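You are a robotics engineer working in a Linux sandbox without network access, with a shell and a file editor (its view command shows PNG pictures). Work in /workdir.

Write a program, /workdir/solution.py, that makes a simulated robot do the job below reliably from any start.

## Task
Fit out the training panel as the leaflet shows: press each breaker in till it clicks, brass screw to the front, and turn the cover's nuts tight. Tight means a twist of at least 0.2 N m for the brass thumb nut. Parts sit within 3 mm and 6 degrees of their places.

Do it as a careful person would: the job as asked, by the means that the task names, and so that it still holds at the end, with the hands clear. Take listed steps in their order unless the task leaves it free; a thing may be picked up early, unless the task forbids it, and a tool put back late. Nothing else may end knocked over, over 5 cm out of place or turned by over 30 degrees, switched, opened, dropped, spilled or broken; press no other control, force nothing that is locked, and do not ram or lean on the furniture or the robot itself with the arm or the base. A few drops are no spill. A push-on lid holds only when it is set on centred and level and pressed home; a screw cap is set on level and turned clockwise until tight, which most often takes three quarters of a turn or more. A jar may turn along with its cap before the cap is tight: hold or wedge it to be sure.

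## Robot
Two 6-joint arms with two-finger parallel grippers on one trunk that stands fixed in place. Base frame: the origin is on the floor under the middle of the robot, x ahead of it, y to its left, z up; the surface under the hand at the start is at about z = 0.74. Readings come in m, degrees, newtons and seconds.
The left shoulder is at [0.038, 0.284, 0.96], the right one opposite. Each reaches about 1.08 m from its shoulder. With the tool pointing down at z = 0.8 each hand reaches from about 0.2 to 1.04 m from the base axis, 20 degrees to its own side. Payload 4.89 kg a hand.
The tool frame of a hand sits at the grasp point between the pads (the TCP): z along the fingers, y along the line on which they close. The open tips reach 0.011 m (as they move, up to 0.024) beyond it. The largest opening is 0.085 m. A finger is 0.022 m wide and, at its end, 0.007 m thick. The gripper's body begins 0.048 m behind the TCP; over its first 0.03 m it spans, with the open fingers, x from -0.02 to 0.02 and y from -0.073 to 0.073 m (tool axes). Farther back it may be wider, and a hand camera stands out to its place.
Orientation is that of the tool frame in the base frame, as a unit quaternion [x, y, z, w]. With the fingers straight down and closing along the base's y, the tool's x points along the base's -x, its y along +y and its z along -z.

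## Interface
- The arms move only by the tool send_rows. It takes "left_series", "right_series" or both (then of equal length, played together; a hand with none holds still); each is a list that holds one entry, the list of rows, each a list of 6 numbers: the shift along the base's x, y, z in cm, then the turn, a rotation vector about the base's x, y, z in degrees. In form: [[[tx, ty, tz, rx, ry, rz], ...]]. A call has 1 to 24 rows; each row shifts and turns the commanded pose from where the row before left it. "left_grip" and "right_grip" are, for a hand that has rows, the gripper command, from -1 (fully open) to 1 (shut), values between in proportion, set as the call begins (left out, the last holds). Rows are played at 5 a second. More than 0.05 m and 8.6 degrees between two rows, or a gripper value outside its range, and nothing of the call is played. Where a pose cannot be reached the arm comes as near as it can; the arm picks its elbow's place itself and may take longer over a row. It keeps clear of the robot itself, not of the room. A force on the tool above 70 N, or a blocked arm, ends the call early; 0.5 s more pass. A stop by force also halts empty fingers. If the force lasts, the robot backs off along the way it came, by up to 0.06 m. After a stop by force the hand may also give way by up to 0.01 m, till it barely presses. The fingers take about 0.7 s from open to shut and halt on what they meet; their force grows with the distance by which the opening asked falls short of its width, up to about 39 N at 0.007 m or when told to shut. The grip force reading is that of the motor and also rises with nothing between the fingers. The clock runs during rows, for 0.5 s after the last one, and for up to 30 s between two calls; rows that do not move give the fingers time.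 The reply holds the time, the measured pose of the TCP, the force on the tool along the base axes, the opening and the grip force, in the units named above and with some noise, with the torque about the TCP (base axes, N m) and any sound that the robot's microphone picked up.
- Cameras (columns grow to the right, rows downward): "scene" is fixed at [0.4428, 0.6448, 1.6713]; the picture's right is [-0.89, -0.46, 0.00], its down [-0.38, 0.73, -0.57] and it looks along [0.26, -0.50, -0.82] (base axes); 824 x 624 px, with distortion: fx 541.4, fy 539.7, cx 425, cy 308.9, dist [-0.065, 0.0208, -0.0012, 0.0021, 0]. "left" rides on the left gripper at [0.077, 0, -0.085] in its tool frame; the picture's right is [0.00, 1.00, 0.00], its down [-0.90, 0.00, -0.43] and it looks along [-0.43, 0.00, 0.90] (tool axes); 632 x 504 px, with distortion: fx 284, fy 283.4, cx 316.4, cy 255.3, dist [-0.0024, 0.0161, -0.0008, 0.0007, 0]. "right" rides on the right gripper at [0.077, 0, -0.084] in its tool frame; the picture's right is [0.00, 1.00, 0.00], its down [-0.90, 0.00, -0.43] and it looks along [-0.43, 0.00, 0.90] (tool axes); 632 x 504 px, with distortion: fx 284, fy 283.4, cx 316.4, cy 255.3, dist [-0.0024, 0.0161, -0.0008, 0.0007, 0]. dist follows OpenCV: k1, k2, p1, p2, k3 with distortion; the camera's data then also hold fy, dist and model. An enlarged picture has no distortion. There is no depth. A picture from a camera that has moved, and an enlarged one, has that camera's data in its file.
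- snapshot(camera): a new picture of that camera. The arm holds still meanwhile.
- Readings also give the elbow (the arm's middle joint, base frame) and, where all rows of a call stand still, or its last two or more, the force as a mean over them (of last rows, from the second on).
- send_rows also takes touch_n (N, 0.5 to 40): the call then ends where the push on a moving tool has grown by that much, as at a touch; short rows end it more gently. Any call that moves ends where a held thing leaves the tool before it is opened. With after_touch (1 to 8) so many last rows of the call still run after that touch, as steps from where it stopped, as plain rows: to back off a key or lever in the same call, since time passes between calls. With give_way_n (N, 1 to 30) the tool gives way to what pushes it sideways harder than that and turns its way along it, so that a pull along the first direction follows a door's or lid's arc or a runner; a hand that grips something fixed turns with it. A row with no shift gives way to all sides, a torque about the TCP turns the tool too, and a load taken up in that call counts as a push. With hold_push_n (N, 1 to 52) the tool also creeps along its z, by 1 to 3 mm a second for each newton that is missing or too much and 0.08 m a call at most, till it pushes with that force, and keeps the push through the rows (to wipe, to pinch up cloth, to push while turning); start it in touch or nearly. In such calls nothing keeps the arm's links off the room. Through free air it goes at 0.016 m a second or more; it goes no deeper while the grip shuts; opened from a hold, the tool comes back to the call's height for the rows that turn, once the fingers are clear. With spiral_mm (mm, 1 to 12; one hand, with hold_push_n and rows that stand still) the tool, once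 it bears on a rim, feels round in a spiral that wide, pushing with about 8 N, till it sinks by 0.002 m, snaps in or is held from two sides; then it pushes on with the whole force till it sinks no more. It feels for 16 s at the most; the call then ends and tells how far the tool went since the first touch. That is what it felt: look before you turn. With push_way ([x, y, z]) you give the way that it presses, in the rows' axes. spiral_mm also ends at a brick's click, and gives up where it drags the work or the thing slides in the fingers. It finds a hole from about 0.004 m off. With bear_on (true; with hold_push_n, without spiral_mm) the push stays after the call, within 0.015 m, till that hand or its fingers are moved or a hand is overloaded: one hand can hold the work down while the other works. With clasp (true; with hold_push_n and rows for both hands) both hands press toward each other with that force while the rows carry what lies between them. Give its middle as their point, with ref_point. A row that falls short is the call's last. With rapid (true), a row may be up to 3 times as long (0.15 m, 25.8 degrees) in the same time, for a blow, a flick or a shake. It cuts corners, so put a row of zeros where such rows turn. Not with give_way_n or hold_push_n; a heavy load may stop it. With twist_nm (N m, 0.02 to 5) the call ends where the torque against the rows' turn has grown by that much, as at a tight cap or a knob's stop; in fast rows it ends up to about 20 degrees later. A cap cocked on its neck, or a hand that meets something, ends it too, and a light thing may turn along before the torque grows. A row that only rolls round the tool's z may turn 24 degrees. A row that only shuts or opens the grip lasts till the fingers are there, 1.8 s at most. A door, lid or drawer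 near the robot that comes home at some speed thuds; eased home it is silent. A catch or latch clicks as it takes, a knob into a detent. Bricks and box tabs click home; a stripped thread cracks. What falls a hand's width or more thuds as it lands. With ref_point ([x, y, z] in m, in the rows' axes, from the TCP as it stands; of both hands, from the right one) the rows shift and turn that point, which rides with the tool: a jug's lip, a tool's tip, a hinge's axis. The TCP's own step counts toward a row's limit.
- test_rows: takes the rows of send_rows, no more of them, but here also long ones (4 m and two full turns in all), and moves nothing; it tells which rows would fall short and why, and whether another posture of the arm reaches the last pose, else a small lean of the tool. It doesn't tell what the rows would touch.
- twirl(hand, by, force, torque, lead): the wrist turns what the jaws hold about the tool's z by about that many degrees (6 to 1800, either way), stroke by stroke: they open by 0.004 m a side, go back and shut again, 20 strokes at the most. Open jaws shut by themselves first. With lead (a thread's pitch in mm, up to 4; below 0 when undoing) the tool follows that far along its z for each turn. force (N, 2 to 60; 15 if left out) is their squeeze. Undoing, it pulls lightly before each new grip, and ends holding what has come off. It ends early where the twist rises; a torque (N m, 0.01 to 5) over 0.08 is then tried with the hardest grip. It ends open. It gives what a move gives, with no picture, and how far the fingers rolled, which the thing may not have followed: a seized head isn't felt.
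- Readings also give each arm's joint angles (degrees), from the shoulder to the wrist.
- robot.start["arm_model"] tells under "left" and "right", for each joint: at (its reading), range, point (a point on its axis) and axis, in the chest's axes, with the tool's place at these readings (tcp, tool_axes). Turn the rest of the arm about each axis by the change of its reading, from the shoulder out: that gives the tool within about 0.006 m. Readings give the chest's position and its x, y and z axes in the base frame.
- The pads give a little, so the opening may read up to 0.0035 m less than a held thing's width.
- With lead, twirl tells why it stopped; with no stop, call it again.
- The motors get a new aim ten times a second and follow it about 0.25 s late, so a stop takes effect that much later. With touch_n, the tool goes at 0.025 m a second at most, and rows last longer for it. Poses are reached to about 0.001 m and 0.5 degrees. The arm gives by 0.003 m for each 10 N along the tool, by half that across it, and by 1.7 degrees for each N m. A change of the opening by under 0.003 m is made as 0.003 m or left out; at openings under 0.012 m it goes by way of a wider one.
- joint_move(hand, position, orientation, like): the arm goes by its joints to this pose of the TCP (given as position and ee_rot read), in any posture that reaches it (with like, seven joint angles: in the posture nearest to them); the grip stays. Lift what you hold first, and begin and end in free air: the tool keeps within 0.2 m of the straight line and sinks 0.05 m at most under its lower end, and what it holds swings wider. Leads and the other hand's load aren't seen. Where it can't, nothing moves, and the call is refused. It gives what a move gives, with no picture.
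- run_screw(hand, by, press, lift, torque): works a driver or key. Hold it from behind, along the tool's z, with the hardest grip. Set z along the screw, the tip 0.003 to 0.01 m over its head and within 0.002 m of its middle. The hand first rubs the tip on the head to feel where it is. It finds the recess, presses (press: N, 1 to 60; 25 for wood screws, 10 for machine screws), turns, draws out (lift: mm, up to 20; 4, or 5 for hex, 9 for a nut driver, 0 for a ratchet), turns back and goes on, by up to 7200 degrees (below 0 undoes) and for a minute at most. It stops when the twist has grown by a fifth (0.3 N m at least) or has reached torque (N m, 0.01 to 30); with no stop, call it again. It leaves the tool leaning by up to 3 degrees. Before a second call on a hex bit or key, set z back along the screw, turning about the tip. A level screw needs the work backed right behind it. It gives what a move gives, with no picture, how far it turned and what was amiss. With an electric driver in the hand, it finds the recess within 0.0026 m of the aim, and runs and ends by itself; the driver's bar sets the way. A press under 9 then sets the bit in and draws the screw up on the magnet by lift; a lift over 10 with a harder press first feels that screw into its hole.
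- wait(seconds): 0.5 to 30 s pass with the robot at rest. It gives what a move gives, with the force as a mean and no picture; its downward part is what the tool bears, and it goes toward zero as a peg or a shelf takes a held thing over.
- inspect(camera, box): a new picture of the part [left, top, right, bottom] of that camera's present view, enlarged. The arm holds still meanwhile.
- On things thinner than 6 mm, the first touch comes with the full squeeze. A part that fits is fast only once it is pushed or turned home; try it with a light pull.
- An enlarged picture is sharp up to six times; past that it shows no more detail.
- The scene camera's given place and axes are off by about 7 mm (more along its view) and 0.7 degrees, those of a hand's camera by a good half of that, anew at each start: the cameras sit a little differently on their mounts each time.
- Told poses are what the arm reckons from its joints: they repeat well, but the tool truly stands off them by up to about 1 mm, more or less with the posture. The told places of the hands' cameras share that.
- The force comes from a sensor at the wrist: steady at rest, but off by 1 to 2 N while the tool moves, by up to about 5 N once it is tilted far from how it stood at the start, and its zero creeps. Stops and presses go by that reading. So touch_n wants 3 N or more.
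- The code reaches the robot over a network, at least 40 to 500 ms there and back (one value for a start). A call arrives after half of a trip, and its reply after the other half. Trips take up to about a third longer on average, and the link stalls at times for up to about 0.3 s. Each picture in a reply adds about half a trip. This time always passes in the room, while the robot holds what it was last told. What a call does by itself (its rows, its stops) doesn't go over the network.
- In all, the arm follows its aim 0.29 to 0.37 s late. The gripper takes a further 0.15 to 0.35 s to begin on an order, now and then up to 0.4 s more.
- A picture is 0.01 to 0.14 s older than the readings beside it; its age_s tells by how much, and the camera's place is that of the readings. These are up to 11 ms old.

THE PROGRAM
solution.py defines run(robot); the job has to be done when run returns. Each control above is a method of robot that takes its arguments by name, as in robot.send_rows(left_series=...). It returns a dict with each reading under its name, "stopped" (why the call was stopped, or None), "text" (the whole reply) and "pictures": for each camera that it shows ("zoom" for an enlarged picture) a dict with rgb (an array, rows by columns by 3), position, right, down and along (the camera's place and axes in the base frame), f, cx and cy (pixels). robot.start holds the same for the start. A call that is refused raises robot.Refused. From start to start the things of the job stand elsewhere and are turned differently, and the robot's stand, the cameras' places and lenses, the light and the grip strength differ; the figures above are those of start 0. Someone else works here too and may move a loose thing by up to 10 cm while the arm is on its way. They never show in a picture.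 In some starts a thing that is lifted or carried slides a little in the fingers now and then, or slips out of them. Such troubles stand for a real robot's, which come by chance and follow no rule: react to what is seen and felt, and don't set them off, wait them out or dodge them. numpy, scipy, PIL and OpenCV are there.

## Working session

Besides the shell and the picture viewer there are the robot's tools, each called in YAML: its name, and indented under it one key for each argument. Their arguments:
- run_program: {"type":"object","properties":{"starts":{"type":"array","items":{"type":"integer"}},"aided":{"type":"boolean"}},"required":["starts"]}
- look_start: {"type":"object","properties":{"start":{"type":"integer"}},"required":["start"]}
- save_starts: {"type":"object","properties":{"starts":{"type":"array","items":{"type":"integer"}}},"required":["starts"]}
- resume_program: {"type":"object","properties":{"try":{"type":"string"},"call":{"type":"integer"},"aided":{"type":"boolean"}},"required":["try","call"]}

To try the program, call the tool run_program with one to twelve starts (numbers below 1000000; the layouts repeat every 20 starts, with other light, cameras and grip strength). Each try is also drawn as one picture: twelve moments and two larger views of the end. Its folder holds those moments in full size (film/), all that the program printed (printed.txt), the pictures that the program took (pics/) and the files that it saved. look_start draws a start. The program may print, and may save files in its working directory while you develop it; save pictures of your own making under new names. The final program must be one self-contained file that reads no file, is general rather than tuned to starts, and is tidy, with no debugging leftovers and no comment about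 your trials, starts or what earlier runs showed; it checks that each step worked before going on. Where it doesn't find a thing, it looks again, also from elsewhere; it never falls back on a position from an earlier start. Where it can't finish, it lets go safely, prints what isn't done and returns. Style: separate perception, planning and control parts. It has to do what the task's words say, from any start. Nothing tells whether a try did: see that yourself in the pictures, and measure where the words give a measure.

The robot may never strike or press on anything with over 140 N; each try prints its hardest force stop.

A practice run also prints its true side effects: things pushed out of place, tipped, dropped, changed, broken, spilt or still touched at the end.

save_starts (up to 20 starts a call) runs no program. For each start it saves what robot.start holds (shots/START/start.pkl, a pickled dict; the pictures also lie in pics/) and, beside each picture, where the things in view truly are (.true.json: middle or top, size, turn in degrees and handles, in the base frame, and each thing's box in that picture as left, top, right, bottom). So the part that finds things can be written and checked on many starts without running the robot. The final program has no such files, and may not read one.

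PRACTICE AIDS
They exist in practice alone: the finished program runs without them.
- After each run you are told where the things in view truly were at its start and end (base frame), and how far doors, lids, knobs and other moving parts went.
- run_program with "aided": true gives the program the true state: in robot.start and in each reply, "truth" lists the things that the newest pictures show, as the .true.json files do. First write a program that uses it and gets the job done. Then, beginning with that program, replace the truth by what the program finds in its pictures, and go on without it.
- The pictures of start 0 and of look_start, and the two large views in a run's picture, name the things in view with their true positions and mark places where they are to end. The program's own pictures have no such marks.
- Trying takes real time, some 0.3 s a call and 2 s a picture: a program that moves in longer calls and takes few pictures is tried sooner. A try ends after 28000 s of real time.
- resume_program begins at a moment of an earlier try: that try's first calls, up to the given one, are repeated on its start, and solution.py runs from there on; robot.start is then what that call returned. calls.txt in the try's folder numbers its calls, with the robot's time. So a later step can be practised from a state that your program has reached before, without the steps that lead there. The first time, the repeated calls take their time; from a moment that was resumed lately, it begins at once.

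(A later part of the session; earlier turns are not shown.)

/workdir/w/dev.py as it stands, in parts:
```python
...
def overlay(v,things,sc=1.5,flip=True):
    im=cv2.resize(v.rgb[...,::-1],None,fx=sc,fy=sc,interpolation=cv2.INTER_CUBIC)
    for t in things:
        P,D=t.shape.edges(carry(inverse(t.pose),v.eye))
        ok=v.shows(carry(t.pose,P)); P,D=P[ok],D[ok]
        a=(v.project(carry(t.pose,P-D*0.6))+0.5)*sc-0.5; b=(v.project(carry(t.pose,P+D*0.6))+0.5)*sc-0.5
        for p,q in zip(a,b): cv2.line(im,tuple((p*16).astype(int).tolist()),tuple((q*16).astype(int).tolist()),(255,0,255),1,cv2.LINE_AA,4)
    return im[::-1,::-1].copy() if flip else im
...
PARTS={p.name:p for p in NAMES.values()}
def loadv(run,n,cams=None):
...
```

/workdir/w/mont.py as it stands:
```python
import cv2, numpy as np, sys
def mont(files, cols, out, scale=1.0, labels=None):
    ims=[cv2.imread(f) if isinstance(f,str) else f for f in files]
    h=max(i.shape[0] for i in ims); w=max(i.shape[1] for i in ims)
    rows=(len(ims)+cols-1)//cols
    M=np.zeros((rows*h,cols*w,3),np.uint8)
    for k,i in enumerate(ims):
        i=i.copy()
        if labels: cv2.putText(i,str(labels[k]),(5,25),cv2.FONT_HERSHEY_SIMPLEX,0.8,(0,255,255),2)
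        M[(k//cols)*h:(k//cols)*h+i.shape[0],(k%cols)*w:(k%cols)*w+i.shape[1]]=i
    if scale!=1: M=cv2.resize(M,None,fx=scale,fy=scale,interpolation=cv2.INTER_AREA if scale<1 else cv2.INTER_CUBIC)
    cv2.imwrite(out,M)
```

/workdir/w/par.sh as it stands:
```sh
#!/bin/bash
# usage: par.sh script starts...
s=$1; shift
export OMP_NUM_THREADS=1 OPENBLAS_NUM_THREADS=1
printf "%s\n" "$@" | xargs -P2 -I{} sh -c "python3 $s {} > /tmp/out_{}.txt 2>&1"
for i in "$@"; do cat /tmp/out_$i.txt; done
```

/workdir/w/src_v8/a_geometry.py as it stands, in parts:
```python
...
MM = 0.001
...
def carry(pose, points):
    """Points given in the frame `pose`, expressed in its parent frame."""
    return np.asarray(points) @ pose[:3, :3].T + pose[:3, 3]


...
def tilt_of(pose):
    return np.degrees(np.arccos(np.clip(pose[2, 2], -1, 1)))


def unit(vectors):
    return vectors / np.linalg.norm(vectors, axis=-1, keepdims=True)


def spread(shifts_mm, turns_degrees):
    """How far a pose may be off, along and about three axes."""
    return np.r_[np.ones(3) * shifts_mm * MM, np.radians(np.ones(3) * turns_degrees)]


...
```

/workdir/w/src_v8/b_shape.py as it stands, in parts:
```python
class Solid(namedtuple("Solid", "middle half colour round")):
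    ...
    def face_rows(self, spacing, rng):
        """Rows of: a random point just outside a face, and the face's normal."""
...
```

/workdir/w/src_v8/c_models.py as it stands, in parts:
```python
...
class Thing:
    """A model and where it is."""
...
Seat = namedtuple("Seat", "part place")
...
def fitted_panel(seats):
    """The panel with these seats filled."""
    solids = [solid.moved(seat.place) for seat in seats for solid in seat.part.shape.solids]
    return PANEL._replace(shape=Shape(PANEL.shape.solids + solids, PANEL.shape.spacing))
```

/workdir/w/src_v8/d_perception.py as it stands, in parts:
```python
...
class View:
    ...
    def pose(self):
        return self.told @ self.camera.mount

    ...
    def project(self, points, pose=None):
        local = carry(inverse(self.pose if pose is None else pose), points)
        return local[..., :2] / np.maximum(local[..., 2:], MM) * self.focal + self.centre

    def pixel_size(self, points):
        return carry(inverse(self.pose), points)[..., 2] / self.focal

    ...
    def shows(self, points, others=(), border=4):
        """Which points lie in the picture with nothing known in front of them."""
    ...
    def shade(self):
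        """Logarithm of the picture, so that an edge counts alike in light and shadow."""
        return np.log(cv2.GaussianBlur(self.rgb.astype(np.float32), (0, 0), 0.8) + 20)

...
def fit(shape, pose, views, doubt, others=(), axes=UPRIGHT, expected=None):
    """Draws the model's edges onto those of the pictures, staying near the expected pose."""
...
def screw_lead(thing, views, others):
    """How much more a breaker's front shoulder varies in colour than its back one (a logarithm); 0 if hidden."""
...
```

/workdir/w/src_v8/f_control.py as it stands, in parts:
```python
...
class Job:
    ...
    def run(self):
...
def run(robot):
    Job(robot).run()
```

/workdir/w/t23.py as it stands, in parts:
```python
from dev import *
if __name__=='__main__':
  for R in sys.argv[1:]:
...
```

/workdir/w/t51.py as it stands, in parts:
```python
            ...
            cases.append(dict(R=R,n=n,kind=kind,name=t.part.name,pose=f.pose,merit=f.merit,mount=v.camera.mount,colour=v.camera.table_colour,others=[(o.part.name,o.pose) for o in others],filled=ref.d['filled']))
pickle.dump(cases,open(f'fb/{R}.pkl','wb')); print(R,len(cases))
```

```bash
cd /workdir/w; cat > t52.py <<'E'
from dev import *
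def case_views(R):
    last=None
    for c in pickle.load(open(f'fb/{R}.pkl','rb')):
        if last!=c['n']: v=loadv(R,c['n']); last=c['n']
        v.camera.mount,v.camera.table_colour=c['mount'],c['colour']
        seats=[Seat(PARTS[n],pl) for n,pl in c['filled']]
        yield c,v,Thing(PARTS[c['name']],c['pose']),[Thing(fitted_panel(seats) if n=='panel' else PARTS[n],q) for n,q in c['others']]
def feats(t,v,others):
    out={}
    tw=Thing(t.part,t.pose@t.part.twin)
    a,b=(fit(t.shape,q.pose,[v],spread(1,0.5),others) for q in (t,tw))
    out['sup']=a.support-b.support; out['mer']=a.merit-b.merit; out['old']=screw_lead(t,[v],others)
    # toggle
    tog=t.shape.solids[3]; rows=tog.face_rows(1.2*MM,np.random.default_rng(0)); rows=rows[rows[:,1,2]>-0.5]
    val=[]
    for q in (t,tw):
        P=carry(q.pose,rows[:,0]); w=np.maximum(((rows[:,1]@q.pose[:3,:3].T)*unit(v.eye-P)).sum(1),0)
        ok=(w>0)&v.shows(P+1.0*MM*unit(v.eye-P),[q,*others]); 
        if (w*ok).sum()<0.4*w.sum(): val.append(np.nan); continue
        u,r=np.round(v.project(P[ok])).astype(int).T
        val.append(np.average(v.shade[r,u].max(1),weights=w[ok]))
    out['tog']=(val[1]-val[0])*(1 if tog.colour=='black' else -1)
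    # screw: sharp detail
    patch=MM*np.array([(x,y,1) for x in np.arange(-6,6.1,0.5) for y in np.arange(-6,6.1,0.5) if np.hypot(x,y)<5.6])
    spots=np.concatenate([s.middle+patch for s in t.shape.solids if s.colour=='brass']); val=[]; val2=[]
    E=np.linalg.norm(v.edges,axis=2)
    for q in (t,tw):
        P=carry(q.pose,spots); ok=v.shows(P,[q,*others])
        if ok.mean()<0.6: val.append(np.nan); val2.append(np.nan); continue
        u,r=np.round(v.project(P[ok])).astype(int).T
        val.append(E[r,u].mean())
        S=v.shade[r,u]; A=np.c_[np.ones(ok.sum()),(spots[ok]-spots.mean(0))[:,:2]*100]
        val2.append(np.log((S-A@np.linalg.lstsq(A,S,rcond=None)[0]).std(0).max()+0.01))
    out['edge']=val[0]-val[1]; out['res']=val2[0]-val2[1]
    out['face']=float(t.pose[:3,2]@unit(v.eye-t.middle)); out['dist']=float(np.linalg.norm(v.eye-t.middle)); out['tilt']=tilt_of(t.pose)
    return out
if __name__=='__main__':
    R=sys.argv[1].replace('_','_start'); rows=[]
    for i,(c,v,t,others) in enumerate(case_views(R)): rows.append(dict(R=R,i=i,n=c['n'],kind=c['kind'],name=c['name'],merit=c['merit'],**feats(t,v,others)))
    pickle.dump(rows,open(f'fb/{R}.feat','wb'))
E
RUNS="010_7 011_21 011_26 011_30 011_35 012_25 012_29 012_34 013_40 013_42 013_44 013_48 013_51 014_43 014_47 014_52 014_53 014_57 014_58 014_59 017_41 017_45 017_46 017_56 020_42 020_43 020_48 020_51 020_55"; echo $RUNS > fb/runs.txt
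time ./par.sh t52.py $RUNS
cat > t53.py <<'E'
import pickle,glob,numpy as np
np.set_printoptions(suppress=True,precision=2,linewidth=170)
rows=sum([pickle.load(open(f,'rb')) for f in sorted(glob.glob('fb/*.feat'))],[])
for kind in ('hand','seat','loose'):
  for up in (True,False):
    for name in ('yellow','red','blue','main'):
        rr=[r for r in rows if r['kind']==kind and r['name'].startswith(name) and (r['face']>0.3)==up]
        if not rr: continue
        s=f'{kind:5s} {"top " if up else "side"} {name:6s} {len(rr):4d}'
        for k in ('sup','mer','old','tog','edge','res'):
            x=np.array([r[k] for r in rr]); x=x[np.isfinite(x)&(x!=0)]
            s+=f' | {k} n{len(x):3d} neg{(x<0).sum():3d} '+(f'{np.percentile(x,3):5.2f} {np.median(x):5.2f}' if len(x) else ' '*11)
        print(s)
E
python3 t53.py
```

```text
hand  top  yellow  114 | sup n114 neg  3  0.00  0.04 | mer n114 neg  1  0.03  0.10 | old n  1 neg  0  0.16  0.16 | tog n114 neg  0  0.31  0.53 | edge n  0 neg  0             | res n  0 neg  0            
hand  top  red     176 | sup n176 neg  1  0.01  0.04 | mer n176 neg  3  0.04  0.15 | old n  5 neg  1 -0.03  0.36 | tog n176 neg  0  0.72  0.97 | edge n  5 neg  0  0.08  0.14 | res n  5 neg  0  0.23  0.43
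hand  top  blue    184 | sup n184 neg  1  0.02  0.05 | mer n184 neg  3  0.04  0.13 | old n  6 neg  1 -0.03  0.37 | tog n184 neg  0  0.71  0.92 | edge n  5 neg  0  0.03  0.07 | res n  5 neg  0  0.09  0.38
hand  top  main     69 | sup n 69 neg  0  0.04  0.08 | mer n 69 neg  0  0.10  0.24 | old n  0 neg  0             | tog n 69 neg 36 -0.29 -0.00 | edge n  0 neg  0             | res n  0 neg  0            
hand  side yellow    1 | sup n  1 neg  1 -0.02 -0.02 | mer n  1 neg  1 -0.02 -0.02 | old n  0 neg  0             | tog n  0 neg  0             | edge n  0 neg  0             | res n  0 neg  0            
hand  side red       2 | sup n  2 neg  0  0.00  0.04 | mer n  2 neg  1  0.00  0.12 | old n  1 neg  0  0.18  0.18 | tog n  1 neg  0  0.19  0.19 | edge n  1 neg  0  0.14  0.14 | res n  1 neg  0  0.69  0.69
hand  side blue      6 | sup n  6 neg  1  0.00  0.04 | mer n  6 neg  1  0.00  0.03 | old n  1 neg  0  0.74  0.74 | tog n  3 neg  0  1.31  1.33 | edge n  1 neg  0  0.00  0.00 | res n  1 neg  0  1.47  1.47
hand  side main      3 | sup n  3 neg  1 -0.00  0.00 | mer n  3 neg  0  0.07  0.11 | old n  0 neg  0             | tog n  0 neg  0             | edge n  0 neg  0             | res n  0 neg  0            
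seat  top  yellow   52 | sup n 52 neg  0  0.03  0.07 | mer n 52 neg 12 -0.13  0.05 | old n 52 neg  2  0.02  1.31 | tog n 52 neg  0  0.31  0.45 | edge n 52 neg  0  0.14  0.21 | res n 52 neg  0  0.92  2.22
seat  top  red      81 | sup n 81 neg  0  0.06  0.10 | mer n 81 neg  0  0.24  0.38 | old n 81 neg  0  0.77  1.56 | tog n 81 neg  0  0.73  0.98 | edge n 81 neg  0  0.10  0.20 | res n 81 neg  0  1.52  2.41
seat  top  blue     81 | sup n 81 neg  0  0.06  0.09 | mer n 81 neg  0  0.16  0.35 | old n 81 neg  0  0.86  1.68 | tog n 81 neg  0  0.67  0.88 | edge n 81 neg  0  0.11  0.20 | res n 81 neg  0  1.54  2.45
seat  top  main     29 | sup n 29 neg  0  0.04  0.09 | mer n 29 neg  0  0.13  0.20 | old n 29 neg  0  0.93  1.81 | tog n 29 neg  2 -0.01  0.11 | edge n 29 neg  0  0.05  0.16 | res n 29 neg  0  1.76  2.51
loose top  yellow  566 | sup n566 neg 14  0.00  0.04 | mer n566 neg 90 -0.09  0.05 | old n384 neg  3  0.25  1.30 | tog n543 neg  2  0.20  0.62 | edge n387 neg  1  0.11  0.24 | res n387 neg  1  0.85  1.80
loose top  red     888 | sup n888 neg 27  0.00  0.05 | mer n888 neg 12  0.05  0.28 | old n619 neg  2  0.86  1.74 | tog n835 neg  1  0.55  0.93 | edge n617 neg  2  0.11  0.25 | res n617 neg  2  1.33  2.18
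loose top  blue    736 | sup n736 neg  7  0.01  0.07 | mer n736 neg 86 -0.14  0.23 | old n518 neg  0  1.10  1.69 | tog n683 neg  0  0.45  0.93 | edge n524 neg  0  0.09  0.22 | res n524 neg  0  1.55  2.22
loose top  main    158 | sup n158 neg  2  0.01  0.07 | mer n158 neg  0  0.11  0.19 | old n132 neg  0  0.91  1.65 | tog n155 neg 17 -0.08  0.12 | edge n132 neg  0  0.10  0.21 | res n132 neg  0  1.61  2.21
loose side yellow   42 | sup n 42 neg  4 -0.01  0.03 | mer n 42 neg  7 -0.05  0.03 | old n 14 neg  0  0.20  0.78 | tog n 33 neg  0  0.12  0.45 | edge n 15 neg  1 -0.01  0.11 | res n 15 neg  0  0.46  0.67
loose side red      71 | sup n 71 neg 12 -0.03  0.02 | mer n 71 neg 18 -0.06  0.02 | old n 17 neg  3 -0.73  0.17 | tog n 41 neg  6 -0.17  0.33 | edge n 17 neg 10 -0.47 -0.02 | res n 17 neg  2 -0.57  0.26
loose side blue    161 | sup n161 neg 19 -0.02  0.02 | mer n161 neg 41 -0.04  0.02 | old n 56 neg 11 -0.39  0.38 | tog n 91 neg 15 -0.22  0.35 | edge n 57 neg 30 -0.36 -0.01 | res n 57 neg  6 -0.22  0.73
loose side main     21 | sup n 21 neg  2 -0.00  0.02 | mer n 21 neg  0  0.01  0.19 | old n  0 neg  0             | tog n  1 neg  1 -0.21 -0.21 | edge n  0 neg  0             | res n  0 neg  0            
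real	5m44.448s
user	10m47.819s
sys	0m7.751s
```

```bash
cd /workdir/w; python3 - <<'E'
import pickle,glob,numpy as np
rows=sum([pickle.load(open(f,'rb')) for f in sorted(glob.glob('fb/*.feat'))],[])
for r in rows:
    if r['face']>0.3 and (r['res']<0.2 or (r['tog']<0.1 and 'main' not in r['name'])): print({k:(round(float(x),2) if isinstance(x,(float,np.floating)) else x) for k,x in r.items()})
E
cat > t54.py <<'E'
from t52 import *
# usage: t54.py run:i ... -> crops
ims=[];lab=[]
for a in sys.argv[1:]:
    R,i=a.split(':'); R=R.replace('_','_start') if 'start' not in R else R
    c=pickle.load(open(f'fb/{R}.pkl','rb'))[int(i)]; v=loadv(R,c['n']); v.camera.mount,v.camera.table_colour=c['mount'],c['colour']; t=Thing(PARTS[c['name']],c['pose'])
    sc=300/(2.2*t.shape.radius/v.pixel_size(t.middle)); p=(v.project(t.middle)*sc).astype(int)
    im=np.pad(overlay(v,[t],sc,False),((200,200),(200,200),(0,0))); ims.append(im[p[1]+50:p[1]+350,p[0]+50:p[0]+350][::-1,::-1].copy()); lab.append(a[-9:])
mont(ims,5,'o.png',1,lab)
E
```

```text
{'R': '011_start21', 'i': 91, 'n': 74, 'kind': 'hand', 'name': 'blue breaker', 'merit': 0.72, 'sup': 0.07, 'mer': 0.06, 'old': -0.04, 'tog': 1.56, 'edge': 0.09, 'res': 0.06, 'face': 0.33, 'dist': 0.13, 'tilt': 0.63}
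{'R': '012_start25', 'i': 144, 'n': 169, 'kind': 'loose', 'name': 'red breaker', 'merit': 0.64, 'sup': -0.04, 'mer': 0.02, 'old': -0.83, 'tog': -0.07, 'edge': -0.2, 'res': -0.65, 'face': 0.4, 'dist': 0.3, 'tilt': 99.56}
{'R': '012_start25', 'i': 169, 'n': 194, 'kind': 'loose', 'name': 'red breaker', 'merit': 0.6, 'sup': -0.04, 'mer': -0.03, 'old': -0.44, 'tog': 0.1, 'edge': -0.22, 'res': -0.22, 'face': 0.31, 'dist': 0.57, 'tilt': 100.67}
{'R': '013_start40', 'i': 6, 'n': 1, 'kind': 'loose', 'name': 'yellow breaker', 'merit': 0.82, 'sup': 0.07, 'mer': 0.06, 'old': -0.06, 'tog': 0.2, 'edge': 0.19, 'res': 0.01, 'face': 0.31, 'dist': 0.44, 'tilt': 90.07}
{'R': '014_start47', 'i': 65, 'n': 79, 'kind': 'loose', 'name': 'blue breaker', 'merit': 0.84, 'sup': 0.06, 'mer': 0.23, 'old': 1.92, 'tog': 0.08, 'edge': 0.24, 'res': 2.41, 'face': 0.49, 'dist': 0.22, 'tilt': 88.34}
{'R': '017_start41', 'i': 155, 'n': 102, 'kind': 'loose', 'name': 'blue breaker', 'merit': 0.77, 'sup': 0.06, 'mer': 0.13, 'old': 1.47, 'tog': 0.02, 'edge': 0.24, 'res': 2.13, 'face': 0.5, 'dist': 0.22, 'tilt': 87.72}
{'R': '017_start41', 'i': 157, 'n': 103, 'kind': 'loose', 'name': 'blue breaker', 'merit': 0.81, 'sup': 0.05, 'mer': 0.14, 'old': 1.41, 'tog': 0.02, 'edge': 0.22, 'res': 2.15, 'face': 0.5, 'dist': 0.22, 'tilt': 88.0}
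{'R': '017_start46', 'i': 104, 'n': 104, 'kind': 'loose', 'name': 'blue breaker', 'merit': 0.71, 'sup': 0.04, 'mer': -0.04, 'old': 0.0, 'tog': 0.09, 'edge': nan, 'res': nan, 'face': 0.32, 'dist': 0.46, 'tilt': 89.43}
{'R': '017_start46', 'i': 159, 'n': 153, 'kind': 'loose', 'name': 'yellow breaker', 'merit': 0.83, 'sup': 0.07, 'mer': 0.0, 'old': 0.71, 'tog': -0.16, 'edge': 0.16, 'res': 1.46, 'face': 0.51, 'dist': 0.21, 'tilt': 88.21}
{'R': '017_start46', 'i': 160, 'n': 154, 'kind': 'loose', 'name': 'yellow breaker', 'merit': 0.84, 'sup': 0.08, 'mer': 0.02, 'old': 0.69, 'tog': -0.18, 'edge': 0.16, 'res': 1.49, 'face': 0.52, 'dist': 0.21, 'tilt': 88.24}
{'R': '017_start46', 'i': 179, 'n': 187, 'kind': 'loose', 'name': 'blue breaker', 'merit': 0.68, 'sup': 0.04, 'mer': 0.03, 'old': 1.0, 'tog': 0.0, 'edge': 0.17, 'res': 1.42, 'face': 0.37, 'dist': 0.49, 'tilt': 89.55}
{'R': '017_start46', 'i': 184, 'n': 195, 'kind': 'loose', 'name': 'yellow breaker', 'merit': 0.81, 'sup': 0.07, 'mer': 0.01, 'old': 0.96, 'tog': 0.03, 'edge': 0.24, 'res': 1.64, 'face': 0.49, 'dist': 0.22, 'tilt': 68.91}
{'R': '020_start43', 'i': 94, 'n': 110, 'kind': 'loose', 'name': 'yellow breaker', 'merit': 0.54, 'sup': 0.04, 'mer': 0.09, 'old': -1.18, 'tog': nan, 'edge': 0.04, 'res': -0.14, 'face': 0.5, 'dist': 0.32, 'tilt': 87.86}
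{'R': '020_start43', 'i': 127, 'n': 170, 'kind': 'loose', 'name': 'yellow breaker', 'merit': 0.86, 'sup': 0.06, 'mer': 0.04, 'old': 0.66, 'tog': 0.05, 'edge': 0.12, 'res': 1.4, 'face': 0.52, 'dist': 0.22, 'tilt': 87.9}
{'R': '020_start55', 'i': 106, 'n': 116, 'kind': 'loose', 'name': 'red breaker', 'merit': 0.82, 'sup': 0.02, 'mer': 0.3, 'old': 0.0, 'tog': 0.06, 'edge': nan, 'res': nan, 'face': 0.44, 'dist': 0.45, 'tilt': 89.11}
{'R': '020_start55', 'i': 113, 'n': 127, 'kind': 'loose', 'name': 'red breaker', 'merit': 0.95, 'sup': 0.12, 'mer': 0.43, 'old': 0.0, 'tog': 0.06, 'edge': nan, 'res': nan, 'face': 0.44, 'dist': 0.21, 'tilt': 89.2}
{'R': '020_start55', 'i': 115, 'n': 128, 'kind': 'loose', 'name': 'red breaker', 'merit': 0.94, 'sup': 0.11, 'mer': 0.43, 'old': 0.0, 'tog': 0.05, 'edge': nan, 'res': nan, 'face': 0.43, 'dist': 0.22, 'tilt': 88.86}
```

```bash
cd /workdir/w; python3 - <<'E'
import pickle,glob,numpy as np,subprocess
rows=sum([pickle.load(open(f,'rb')) for f in sorted(glob.glob('fb/*.feat'))],[])
m=[r for r in rows if r['kind']=='hand' and 'main' in r['name'] and r['face']>0.3]; m.sort(key=lambda r:r['tog'])
y=[r for r in rows if r['kind']=='hand' and 'yellow' in r['name'] and r['face']>0.3]; y.sort(key=lambda r:r['tog'])
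s=[r for r in rows if r['kind']=='seat' and 'main' in r['name']]; s.sort(key=lambda r:r['tog'])
pick=m[:3]+m[-2:]+y[:3]+s[:2]
for r in pick: print(r['R'],r['i'],round(r['tog'],2),round(r['sup'],2),round(r['face'],2))
subprocess.run(['python3','t54.py']+[f"{r['R']}:{r['i']}" for r in pick])
E
```

```text
017_start56 58 -0.81 0.13 0.32
017_start45 125 -0.73 0.09 0.33
013_start51 24 -0.29 0.09 0.82
014_start59 18 0.28 0.02 0.79
013_start51 22 0.29 0.05 0.8
014_start58 67 0.16 0.05 0.78
013_start40 66 0.26 0.12 0.94
011_start30 39 0.29 -0.0 0.86
020_start48 117 -0.04 0.07 0.93
013_start48 28 -0.0 0.11 0.93
```

View /workdir/w/o.png

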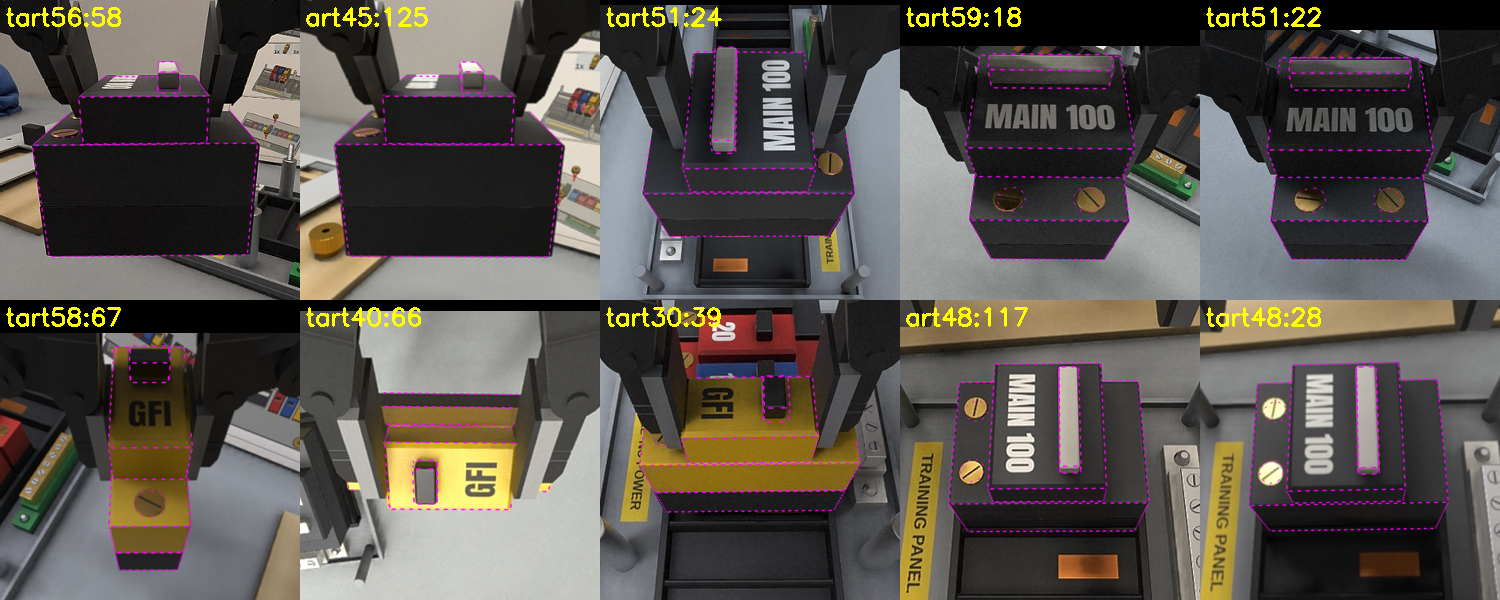

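```bash
cd /workdir/w; cat > t55.py <<'E'
from t52 import *
def patch(x,y,z): return MM*np.array(list(itertools.product(np.arange(-x,x+.1,0.5),np.arange(y[0],y[1]+.1,0.5),[z])))
def feats2(t,v,others):
    out={}; half=t.shape.solids[3].half[0]/MM
    def pix(P):
        P=carry(t.pose,P); ok=v.shows(P,others); u,r=np.round(v.project(P[ok])).astype(int).T; return v.shade[r,u],ok.mean()
    top,s=pix(patch(half+4,(-19,19),61))
    (a,sa),(b,sb)=pix(patch(half-1,(5.5,11),61)),pix(patch(half-1,(-11,-5.5),61))
    if min(sa,sb)>0.5 and t.pose[:3,2]@unit(v.eye-t.middle)>0.15:
        body=np.median(top,axis=0)
        for q in (10,25,50): out[f'f{q}']=np.percentile(np.abs(a-body).max(1),q)-np.percentile(np.abs(b-body).max(1),q)
    else:
        for q in (10,25,50): out[f'f{q}']=np.nan
    return out
if __name__=='__main__':
    R=sys.argv[1].replace('_','_start'); rows=pickle.load(open(f'fb/{R}.feat','rb'))
    for r,(c,v,t,others) in zip(rows,case_views(R)): r.update(feats2(t,v,others))
    pickle.dump(rows,open(f'fb/{R}.feat','wb'))
E
time ./par.sh t55.py $(cat fb/runs.txt); sed -i "s/('sup','mer','old','tog','edge','res')/('sup','tog','f10','f25','f50','res')/" t53.py; python3 t53.py
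```

```text
hand  top  yellow  114 | sup n114 neg  3  0.00  0.04 | tog n114 neg  0  0.31  0.53 | f10 n114 neg  2  0.04  0.47 | f25 n114 neg  1  0.10  0.49 | f50 n114 neg  0  0.11  0.39 | res n  0 neg  0            
hand  top  red     176 | sup n176 neg  1  0.01  0.04 | tog n176 neg  0  0.72  0.97 | f10 n176 neg  0  0.09  0.37 | f25 n176 neg 67 -0.16  0.04 | f50 n176 neg167 -0.45 -0.27 | res n  5 neg  0  0.23  0.43
hand  top  blue    184 | sup n184 neg  1  0.02  0.05 | tog n184 neg  0  0.71  0.92 | f10 n184 neg  3  0.03  0.40 | f25 n184 neg  5  0.01  0.21 | f50 n184 neg167 -0.43 -0.26 | res n  5 neg  0  0.09  0.38
hand  top  main     69 | sup n 69 neg  0  0.04  0.08 | tog n 69 neg 36 -0.29 -0.00 | f10 n 69 neg  4 -0.11  0.35 | f25 n 69 neg 30 -0.20  0.05 | f50 n 69 neg 50 -0.51 -0.13 | res n  0 neg  0            
hand  side yellow    1 | sup n  1 neg  1 -0.02 -0.02 | tog n  0 neg  0             | f10 n  0 neg  0             | f25 n  0 neg  0             | f50 n  0 neg  0             | res n  0 neg  0            
hand  side red       2 | sup n  2 neg  0  0.00  0.04 | tog n  1 neg  0  0.19  0.19 | f10 n  1 neg  1 -0.00 -0.00 | f25 n  1 neg  1 -0.09 -0.09 | f50 n  0 neg  0             | res n  1 neg  0  0.69  0.69
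hand  side blue      6 | sup n  6 neg  1  0.00  0.04 | tog n  3 neg  0  1.31  1.33 | f10 n  3 neg  1 -0.01  0.02 | f25 n  3 neg  1 -0.01  0.03 | f50 n  3 neg  0  0.02  0.04 | res n  1 neg  0  1.47  1.47
hand  side main      3 | sup n  3 neg  1 -0.00  0.00 | tog n  0 neg  0             | f10 n  0 neg  0             | f25 n  0 neg  0             | f50 n  0 neg  0             | res n  0 neg  0            
seat  top  yellow   52 | sup n 52 neg  0  0.03  0.07 | tog n 52 neg  0  0.31  0.45 | f10 n 52 neg  0  0.49  0.59 | f25 n 52 neg  0  0.44  0.56 | f50 n 52 neg  0  0.20  0.44 | res n 52 neg  0  0.92  2.22
seat  top  red      81 | sup n 81 neg  0  0.06  0.10 | tog n 81 neg  0  0.73  0.98 | f10 n 81 neg  0  0.06  0.25 | f25 n 81 neg 31 -0.09  0.02 | f50 n 81 neg 81 -0.27 -0.20 | res n 81 neg  0  1.52  2.41
seat  top  blue     81 | sup n 81 neg  0  0.06  0.09 | tog n 81 neg  0  0.67  0.88 | f10 n 81 neg  0  0.35  0.49 | f25 n 81 neg  4 -0.00  0.14 | f50 n 81 neg 81 -0.24 -0.14 | res n 81 neg  0  1.54  2.45
seat  top  main     29 | sup n 29 neg  0  0.04  0.09 | tog n 29 neg  2 -0.01  0.11 | f10 n 29 neg  0  0.27  0.43 | f25 n 29 neg  0  0.03  0.15 | f50 n 29 neg 16 -0.16 -0.02 | res n 29 neg  0  1.76  2.51
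loose top  yellow  566 | sup n566 neg 14  0.00  0.04 | tog n543 neg  2  0.20  0.62 | f10 n545 neg  7  0.07  0.46 | f25 n545 neg  4  0.13  0.59 | f50 n545 neg  3  0.16  0.62 | res n387 neg  1  0.85  1.80
loose top  red     888 | sup n888 neg 27  0.00  0.05 | tog n835 neg  1  0.55  0.93 | f10 n847 neg303 -0.32  0.05 | f25 n847 neg660 -0.31 -0.06 | f50 n847 neg794 -0.27 -0.15 | res n617 neg  2  1.33  2.18
loose top  blue    736 | sup n736 neg  7  0.01  0.07 | tog n683 neg  0  0.45  0.93 | f10 n696 neg 34 -0.07  0.34 | f25 n696 neg240 -0.24  0.05 | f50 n696 neg594 -0.31 -0.11 | res n524 neg  0  1.55  2.22
loose top  main    158 | sup n158 neg  2  0.01  0.07 | tog n155 neg 17 -0.08  0.12 | f10 n158 neg 65 -0.49  0.05 | f25 n158 neg 53 -0.71  0.08 | f50 n158 neg 62 -0.68  0.02 | res n132 neg  0  1.61  2.21
loose side yellow   42 | sup n 42 neg  4 -0.01  0.03 | tog n 33 neg  0  0.12  0.45 | f10 n  7 neg  1 -0.05  0.13 | f25 n  7 neg  1 -0.04  0.16 | f50 n  7 neg  1 -0.01  0.17 | res n 15 neg  0  0.46  0.67
loose side red      71 | sup n 71 neg 12 -0.03  0.02 | tog n 41 neg  6 -0.17  0.33 | f10 n 10 neg  4 -0.09  0.02 | f25 n 10 neg  5 -0.17  0.00 | f50 n 10 neg  7 -0.20 -0.12 | res n 17 neg  2 -0.57  0.26
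loose side blue    161 | sup n161 neg 19 -0.02  0.02 | tog n 91 neg 15 -0.22  0.35 | f10 n 34 neg  3 -0.02  0.06 | f25 n 34 neg  4 -0.01  0.09 | f50 n 34 neg  7 -0.10  0.09 | res n 57 neg  6 -0.22  0.73
loose side main     21 | sup n 21 neg  2 -0.00  0.02 | tog n  1 neg  1 -0.21 -0.21 | f10 n  2 neg  2 -0.28 -0.16 | f25 n  2 neg  2 -0.32 -0.17 | f50 n  2 neg  2 -0.33 -0.18 | res n  0 neg  0            
real	3m2.031s
user	5m36.672s
sys	0m12.173s
```

```bash
cd /workdir/w; cat > t56.py <<'E'
import pickle,glob,numpy as np
rows=sum([pickle.load(open(f,'rb')) for f in sorted(glob.glob('fb/*.feat'))],[])
z=lambda x: 0 if not np.isfinite(x) else x
C={'old':lambda r:r['mer']+0.3*r['old'],
   'A':lambda r:10*r['sup']+z(r['tog'])*('main' not in r['name'])+0.5*z(r['res']),
   'B':lambda r:5*r['sup']+2*r['mer']+z(r['tog'])*('main' not in r['name'])+0.5*z(r['res']),
   'C':lambda r:4*r['mer']+z(r['tog'])*('main' not in r['name'])+0.5*z(r['res']),
   'D':lambda r:10*r['sup']+z(r['tog'])+0.5*z(r['res'])}
for kind in ('hand','seat','loose'):
  for up in (True,False):
    for name in ('yellow','red','blue','main'):
        rr=[r for r in rows if r['kind']==kind and r['name'].startswith(name) and (r['face']>0.3)==up]
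        if not rr: continue
        s=f'{kind:5s} {"top " if up else "side"} {name:6s} {len(rr):4d}'
        for k,f in C.items():
            x=np.array([f(r) for r in rr]); s+=f' | {k} neg{(x<0).sum():3d} {x.min():5.2f} {np.percentile(x,3):5.2f} {np.median(x):5.2f}'
        print(s)
for r in rows:
    if C['A'](r)<-0.15: print(r['R'],r['i'],r['kind'],r['name'],{k:round(float(r[k]),2) for k in ('merit','sup','mer','tog','res','face','dist','tilt')})
E
python3 t56.py
```

```text
hand  top  yellow  114 | old neg  0  0.02  0.04  0.10 | A neg  0  0.29  0.49  0.93 | B neg  0  0.46  0.59  0.99 | C neg  0  0.22  0.68  1.00 | D neg  0  0.29  0.49  0.93
hand  top  red     176 | old neg  3 -0.27  0.06  0.15 | A neg  0  0.85  0.99  1.40 | B neg  0  0.49  1.05  1.50 | C neg  3 -0.47  1.13  1.60 | D neg  0  0.85  0.99  1.40
hand  top  blue    184 | old neg  3 -0.27  0.05  0.14 | A neg  0  0.91  0.99  1.43 | B neg  0  0.42  1.02  1.46 | C neg  1 -0.51  1.03  1.50 | D neg  0  0.91  0.99  1.43
hand  top  main     69 | old neg  0  0.07  0.10  0.24 | A neg  0  0.17  0.35  0.77 | B neg  0  0.43  0.56  0.86 | C neg  0  0.27  0.42  0.96 | D neg  0  0.15  0.39  0.74
hand  side yellow    1 | old neg  1 -0.02 -0.02 -0.02 | A neg  1 -0.24 -0.24 -0.24 | B neg  1 -0.17 -0.17 -0.17 | C neg  1 -0.10 -0.10 -0.10 | D neg  1 -0.24 -0.24 -0.24
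hand  side red       2 | old neg  0  0.05  0.05  0.15 | A neg  0  0.37  0.39  0.64 | B neg  0  0.34  0.37  0.70 | C neg  0  0.32  0.35  0.76 | D neg  0  0.37  0.39  0.64
hand  side blue      6 | old neg  1 -0.00  0.00  0.03 | A neg  1 -0.02  0.02  1.08 | B neg  1 -0.01  0.01  0.94 | C neg  1 -0.01  0.01  0.79 | D neg  1 -0.02  0.02  1.08
hand  side main      3 | old neg  0  0.06  0.07  0.11 | A neg  1 -0.04 -0.03  0.03 | B neg  0  0.14  0.15  0.24 | C neg  0  0.26  0.27  0.44 | D neg  1 -0.04 -0.03  0.03
seat  top  yellow   52 | old neg  1 -0.00  0.07  0.45 | A neg  0  1.22  1.47  2.24 | B neg  0  1.16  1.35  1.95 | C neg  0  1.09  1.18  1.66 | D neg  0  1.22  1.47  2.24
seat  top  red      81 | old neg  0  0.56  0.62  0.83 | A neg  0  2.51  2.62  3.08 | B neg  0  2.90  2.95  3.36 | C neg  0  2.99  3.12  3.70 | D neg  0  2.51  2.62  3.08
seat  top  blue     81 | old neg  0  0.48  0.63  0.83 | A neg  0  2.48  2.54  3.02 | B neg  0  2.59  2.76  3.20 | C neg  0  2.56  2.67  3.48 | D neg  0  2.48  2.54  3.02
seat  top  main     29 | old neg  0  0.54  0.55  0.73 | A neg  0  1.35  1.48  2.04 | B neg  0  1.58  1.64  2.03 | C neg  0  1.65  1.74  2.03 | D neg  0  1.47  1.62  2.16
loose top  yellow  566 | old neg  7 -0.26  0.02  0.34 | A neg  5 -0.22  0.43  1.75 | B neg  3 -0.21  0.41  1.60 | C neg  5 -0.20  0.37  1.42 | D neg  5 -0.22  0.43  1.75
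loose top  red     888 | old neg 13 -0.23  0.06  0.72 | A neg 21 -0.84  0.13  2.36 | B neg  2 -0.58  0.74  2.64 | C neg  2 -0.33  1.11  2.88 | D neg 21 -0.84  0.13  2.36
loose top  blue    736 | old neg 86 -0.29 -0.14  0.70 | A neg  3 -0.14  0.64  2.57 | B neg  7 -0.45  0.38  2.73 | C neg 19 -0.82  0.08  2.83 | D neg  3 -0.14  0.64  2.57
loose top  main    158 | old neg  0  0.12  0.15  0.65 | A neg  0  0.02  0.37  1.70 | B neg  0  0.38  0.52  1.75 | C neg  0  0.49  0.61  1.78 | D neg  2 -0.25  0.14  1.83
loose side yellow   42 | old neg  3 -0.04 -0.01  0.03 | A neg  3 -0.32 -0.15  0.69 | B neg  3 -0.23 -0.10  0.60 | C neg  3 -0.14 -0.06  0.48 | D neg  3 -0.32 -0.15  0.69
loose side red      71 | old neg 17 -0.30 -0.09  0.02 | A neg 11 -0.69 -0.33  0.29 | B neg 12 -0.55 -0.28  0.23 | C neg 14 -0.42 -0.36  0.14 | D neg 11 -0.69 -0.33  0.29
loose side blue    161 | old neg 38 -0.13 -0.04  0.02 | A neg 22 -0.44 -0.26  0.46 | B neg 28 -0.41 -0.22  0.33 | C neg 30 -0.38 -0.17  0.26 | D neg 22 -0.44 -0.26  0.46
loose side main     21 | old neg  0  0.00  0.01  0.19 | A neg  2 -0.03 -0.03  0.19 | B neg  0  0.03  0.08  0.45 | C neg  0  0.02  0.04  0.76 | D neg  2 -0.03 -0.03  0.19
011_start30 7 loose blue breaker {'merit': 0.72, 'sup': -0.01, 'mer': 0.0, 'tog': -0.38, 'res': nan, 'face': -0.05, 'dist': 0.43, 'tilt': 84.65}
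011_start35 13 loose red breaker {'merit': 0.88, 'sup': -0.02, 'mer': 0.36, 'tog': nan, 'res': nan, 'face': 0.82, 'dist': 0.26, 'tilt': 0.5}
012_start25 60 loose red breaker {'merit': 0.91, 'sup': -0.02, 'mer': 0.38, 'tog': nan, 'res': nan, 'face': 0.81, 'dist': 0.24, 'tilt': 0.08}
012_start25 121 loose red breaker {'merit': 0.74, 'sup': -0.02, 'mer': -0.04, 'tog': nan, 'res': nan, 'face': -0.56, 'dist': 0.46, 'tilt': 100.08}
012_start25 125 loose red breaker {'merit': 0.84, 'sup': -0.03, 'mer': -0.05, 'tog': -0.02, 'res': nan, 'face': -0.02, 'dist': 0.43, 'tilt': 102.29}
012_start25 144 loose red breaker {'merit': 0.64, 'sup': -0.04, 'mer': 0.02, 'tog': -0.07, 'res': -0.65, 'face': 0.4, 'dist': 0.3, 'tilt': 99.56}
012_start25 153 loose red breaker {'merit': 0.75, 'sup': -0.05, 'mer': -0.05, 'tog': -0.2, 'res': nan, 'face': -0.13, 'dist': 0.43, 'tilt': 101.54}
012_start25 156 loose red breaker {'merit': 0.74, 'sup': -0.02, 'mer': -0.04, 'tog': 0.17, 'res': -0.86, 'face': 0.28, 'dist': 0.5, 'tilt': 100.6}
012_start25 159 loose red breaker {'merit': 0.81, 'sup': -0.02, 'mer': -0.04, 'tog': nan, 'res': nan, 'face': -0.5, 'dist': 0.52, 'tilt': 99.15}
012_start25 166 loose red breaker {'merit': 0.85, 'sup': -0.02, 'mer': -0.02, 'tog': -0.05, 'res': nan, 'face': -0.03, 'dist': 0.49, 'tilt': 101.71}
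012_start25 169 loose red breaker {'merit': 0.6, 'sup': -0.04, 'mer': -0.03, 'tog': 0.1, 'res': -0.22, 'face': 0.31, 'dist': 0.57, 'tilt': 100.67}
013_start42 4 loose blue breaker {'merit': 0.72, 'sup': -0.03, 'mer': -0.04, 'tog': nan, 'res': nan, 'face': -0.06, 'dist': 0.44, 'tilt': 85.76}
013_start42 39 loose blue breaker {'merit': 0.69, 'sup': -0.02, 'mer': -0.01, 'tog': nan, 'res': nan, 'face': -0.37, 'dist': 0.26, 'tilt': 90.86}
013_start48 23 loose red breaker {'merit': 0.81, 'sup': -0.03, 'mer': 0.34, 'tog': nan, 'res': nan, 'face': 0.79, 'dist': 0.26, 'tilt': 0.29}
014_start53 124 loose blue breaker {'merit': 0.76, 'sup': -0.02, 'mer': -0.02, 'tog': nan, 'res': nan, 'face': -0.55, 'dist': 0.31, 'tilt': 84.66}
017_start41 5 loose blue breaker {'merit': 0.81, 'sup': 0.02, 'mer': 0.03, 'tog': -0.21, 'res': -0.25, 'face': 0.06, 'dist': 0.42, 'tilt': 92.02}
017_start41 68 loose blue breaker {'merit': 0.85, 'sup': 0.01, 'mer': -0.01, 'tog': -0.23, 'res': nan, 'face': -0.35, 'dist': 0.45, 'tilt': 88.7}
017_start46 115 loose yellow breaker {'merit': 0.79, 'sup': -0.03, 'mer': -0.04, 'tog': nan, 'res': nan, 'face': -0.58, 'dist': 0.19, 'tilt': 152.76}
017_start46 128 loose yellow breaker {'merit': 0.83, 'sup': -0.02, 'mer': -0.02, 'tog': nan, 'res': nan, 'face': -0.66, 'dist': 0.2, 'tilt': 152.73}
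017_start46 131 hand yellow breaker {'merit': 0.86, 'sup': -0.02, 'mer': -0.02, 'tog': nan, 'res': nan, 'face': -0.43, 'dist': 0.12, 'tilt': 89.99}
017_start56 84 loose red breaker {'merit': 0.83, 'sup': -0.03, 'mer': 0.31, 'tog': nan, 'res': nan, 'face': 0.77, 'dist': 0.28, 'tilt': 0.32}
020_start42 4 loose blue breaker {'merit': 0.68, 'sup': -0.03, 'mer': -0.04, 'tog': nan, 'res': nan, 'face': -0.06, 'dist': 0.44, 'tilt': 85.94}
020_start42 29 loose yellow breaker {'merit': 0.73, 'sup': -0.02, 'mer': -0.05, 'tog': nan, 'res': nan, 'face': 0.84, 'dist': 0.25, 'tilt': 0.13}
020_start42 44 loose yellow breaker {'merit': 0.76, 'sup': -0.02, 'mer': -0.05, 'tog': nan, 'res': nan, 'face': 0.84, 'dist': 0.26, 'tilt': 0.09}
020_start42 76 loose blue breaker {'merit': 0.76, 'sup': -0.02, 'mer': -0.02, 'tog': nan, 'res': nan, 'face': -0.36, 'dist': 0.26, 'tilt': 91.21}
020_start42 81 loose blue breaker {'merit': 0.7, 'sup': -0.03, 'mer': -0.04, 'tog': nan, 'res': nan, 'face': -0.06, 'dist': 0.44, 'tilt': 85.95}
020_start42 93 loose blue breaker {'merit': 0.71, 'sup': -0.03, 'mer': -0.04, 'tog': nan, 'res': nan, 'face': -0.06, 'dist': 0.44, 'tilt': 85.92}
020_start42 101 loose blue breaker {'merit': 0.65, 'sup': -0.03, 'mer': -0.04, 'tog': nan, 'res': nan, 'face': -0.05, 'dist': 0.44, 'tilt': 85.63}
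020_start48 123 loose red breaker {'merit': 0.8, 'sup': -0.02, 'mer': 0.29, 'tog': nan, 'res': nan, 'face': 0.77, 'dist': 0.27, 'tilt': 0.53}
```

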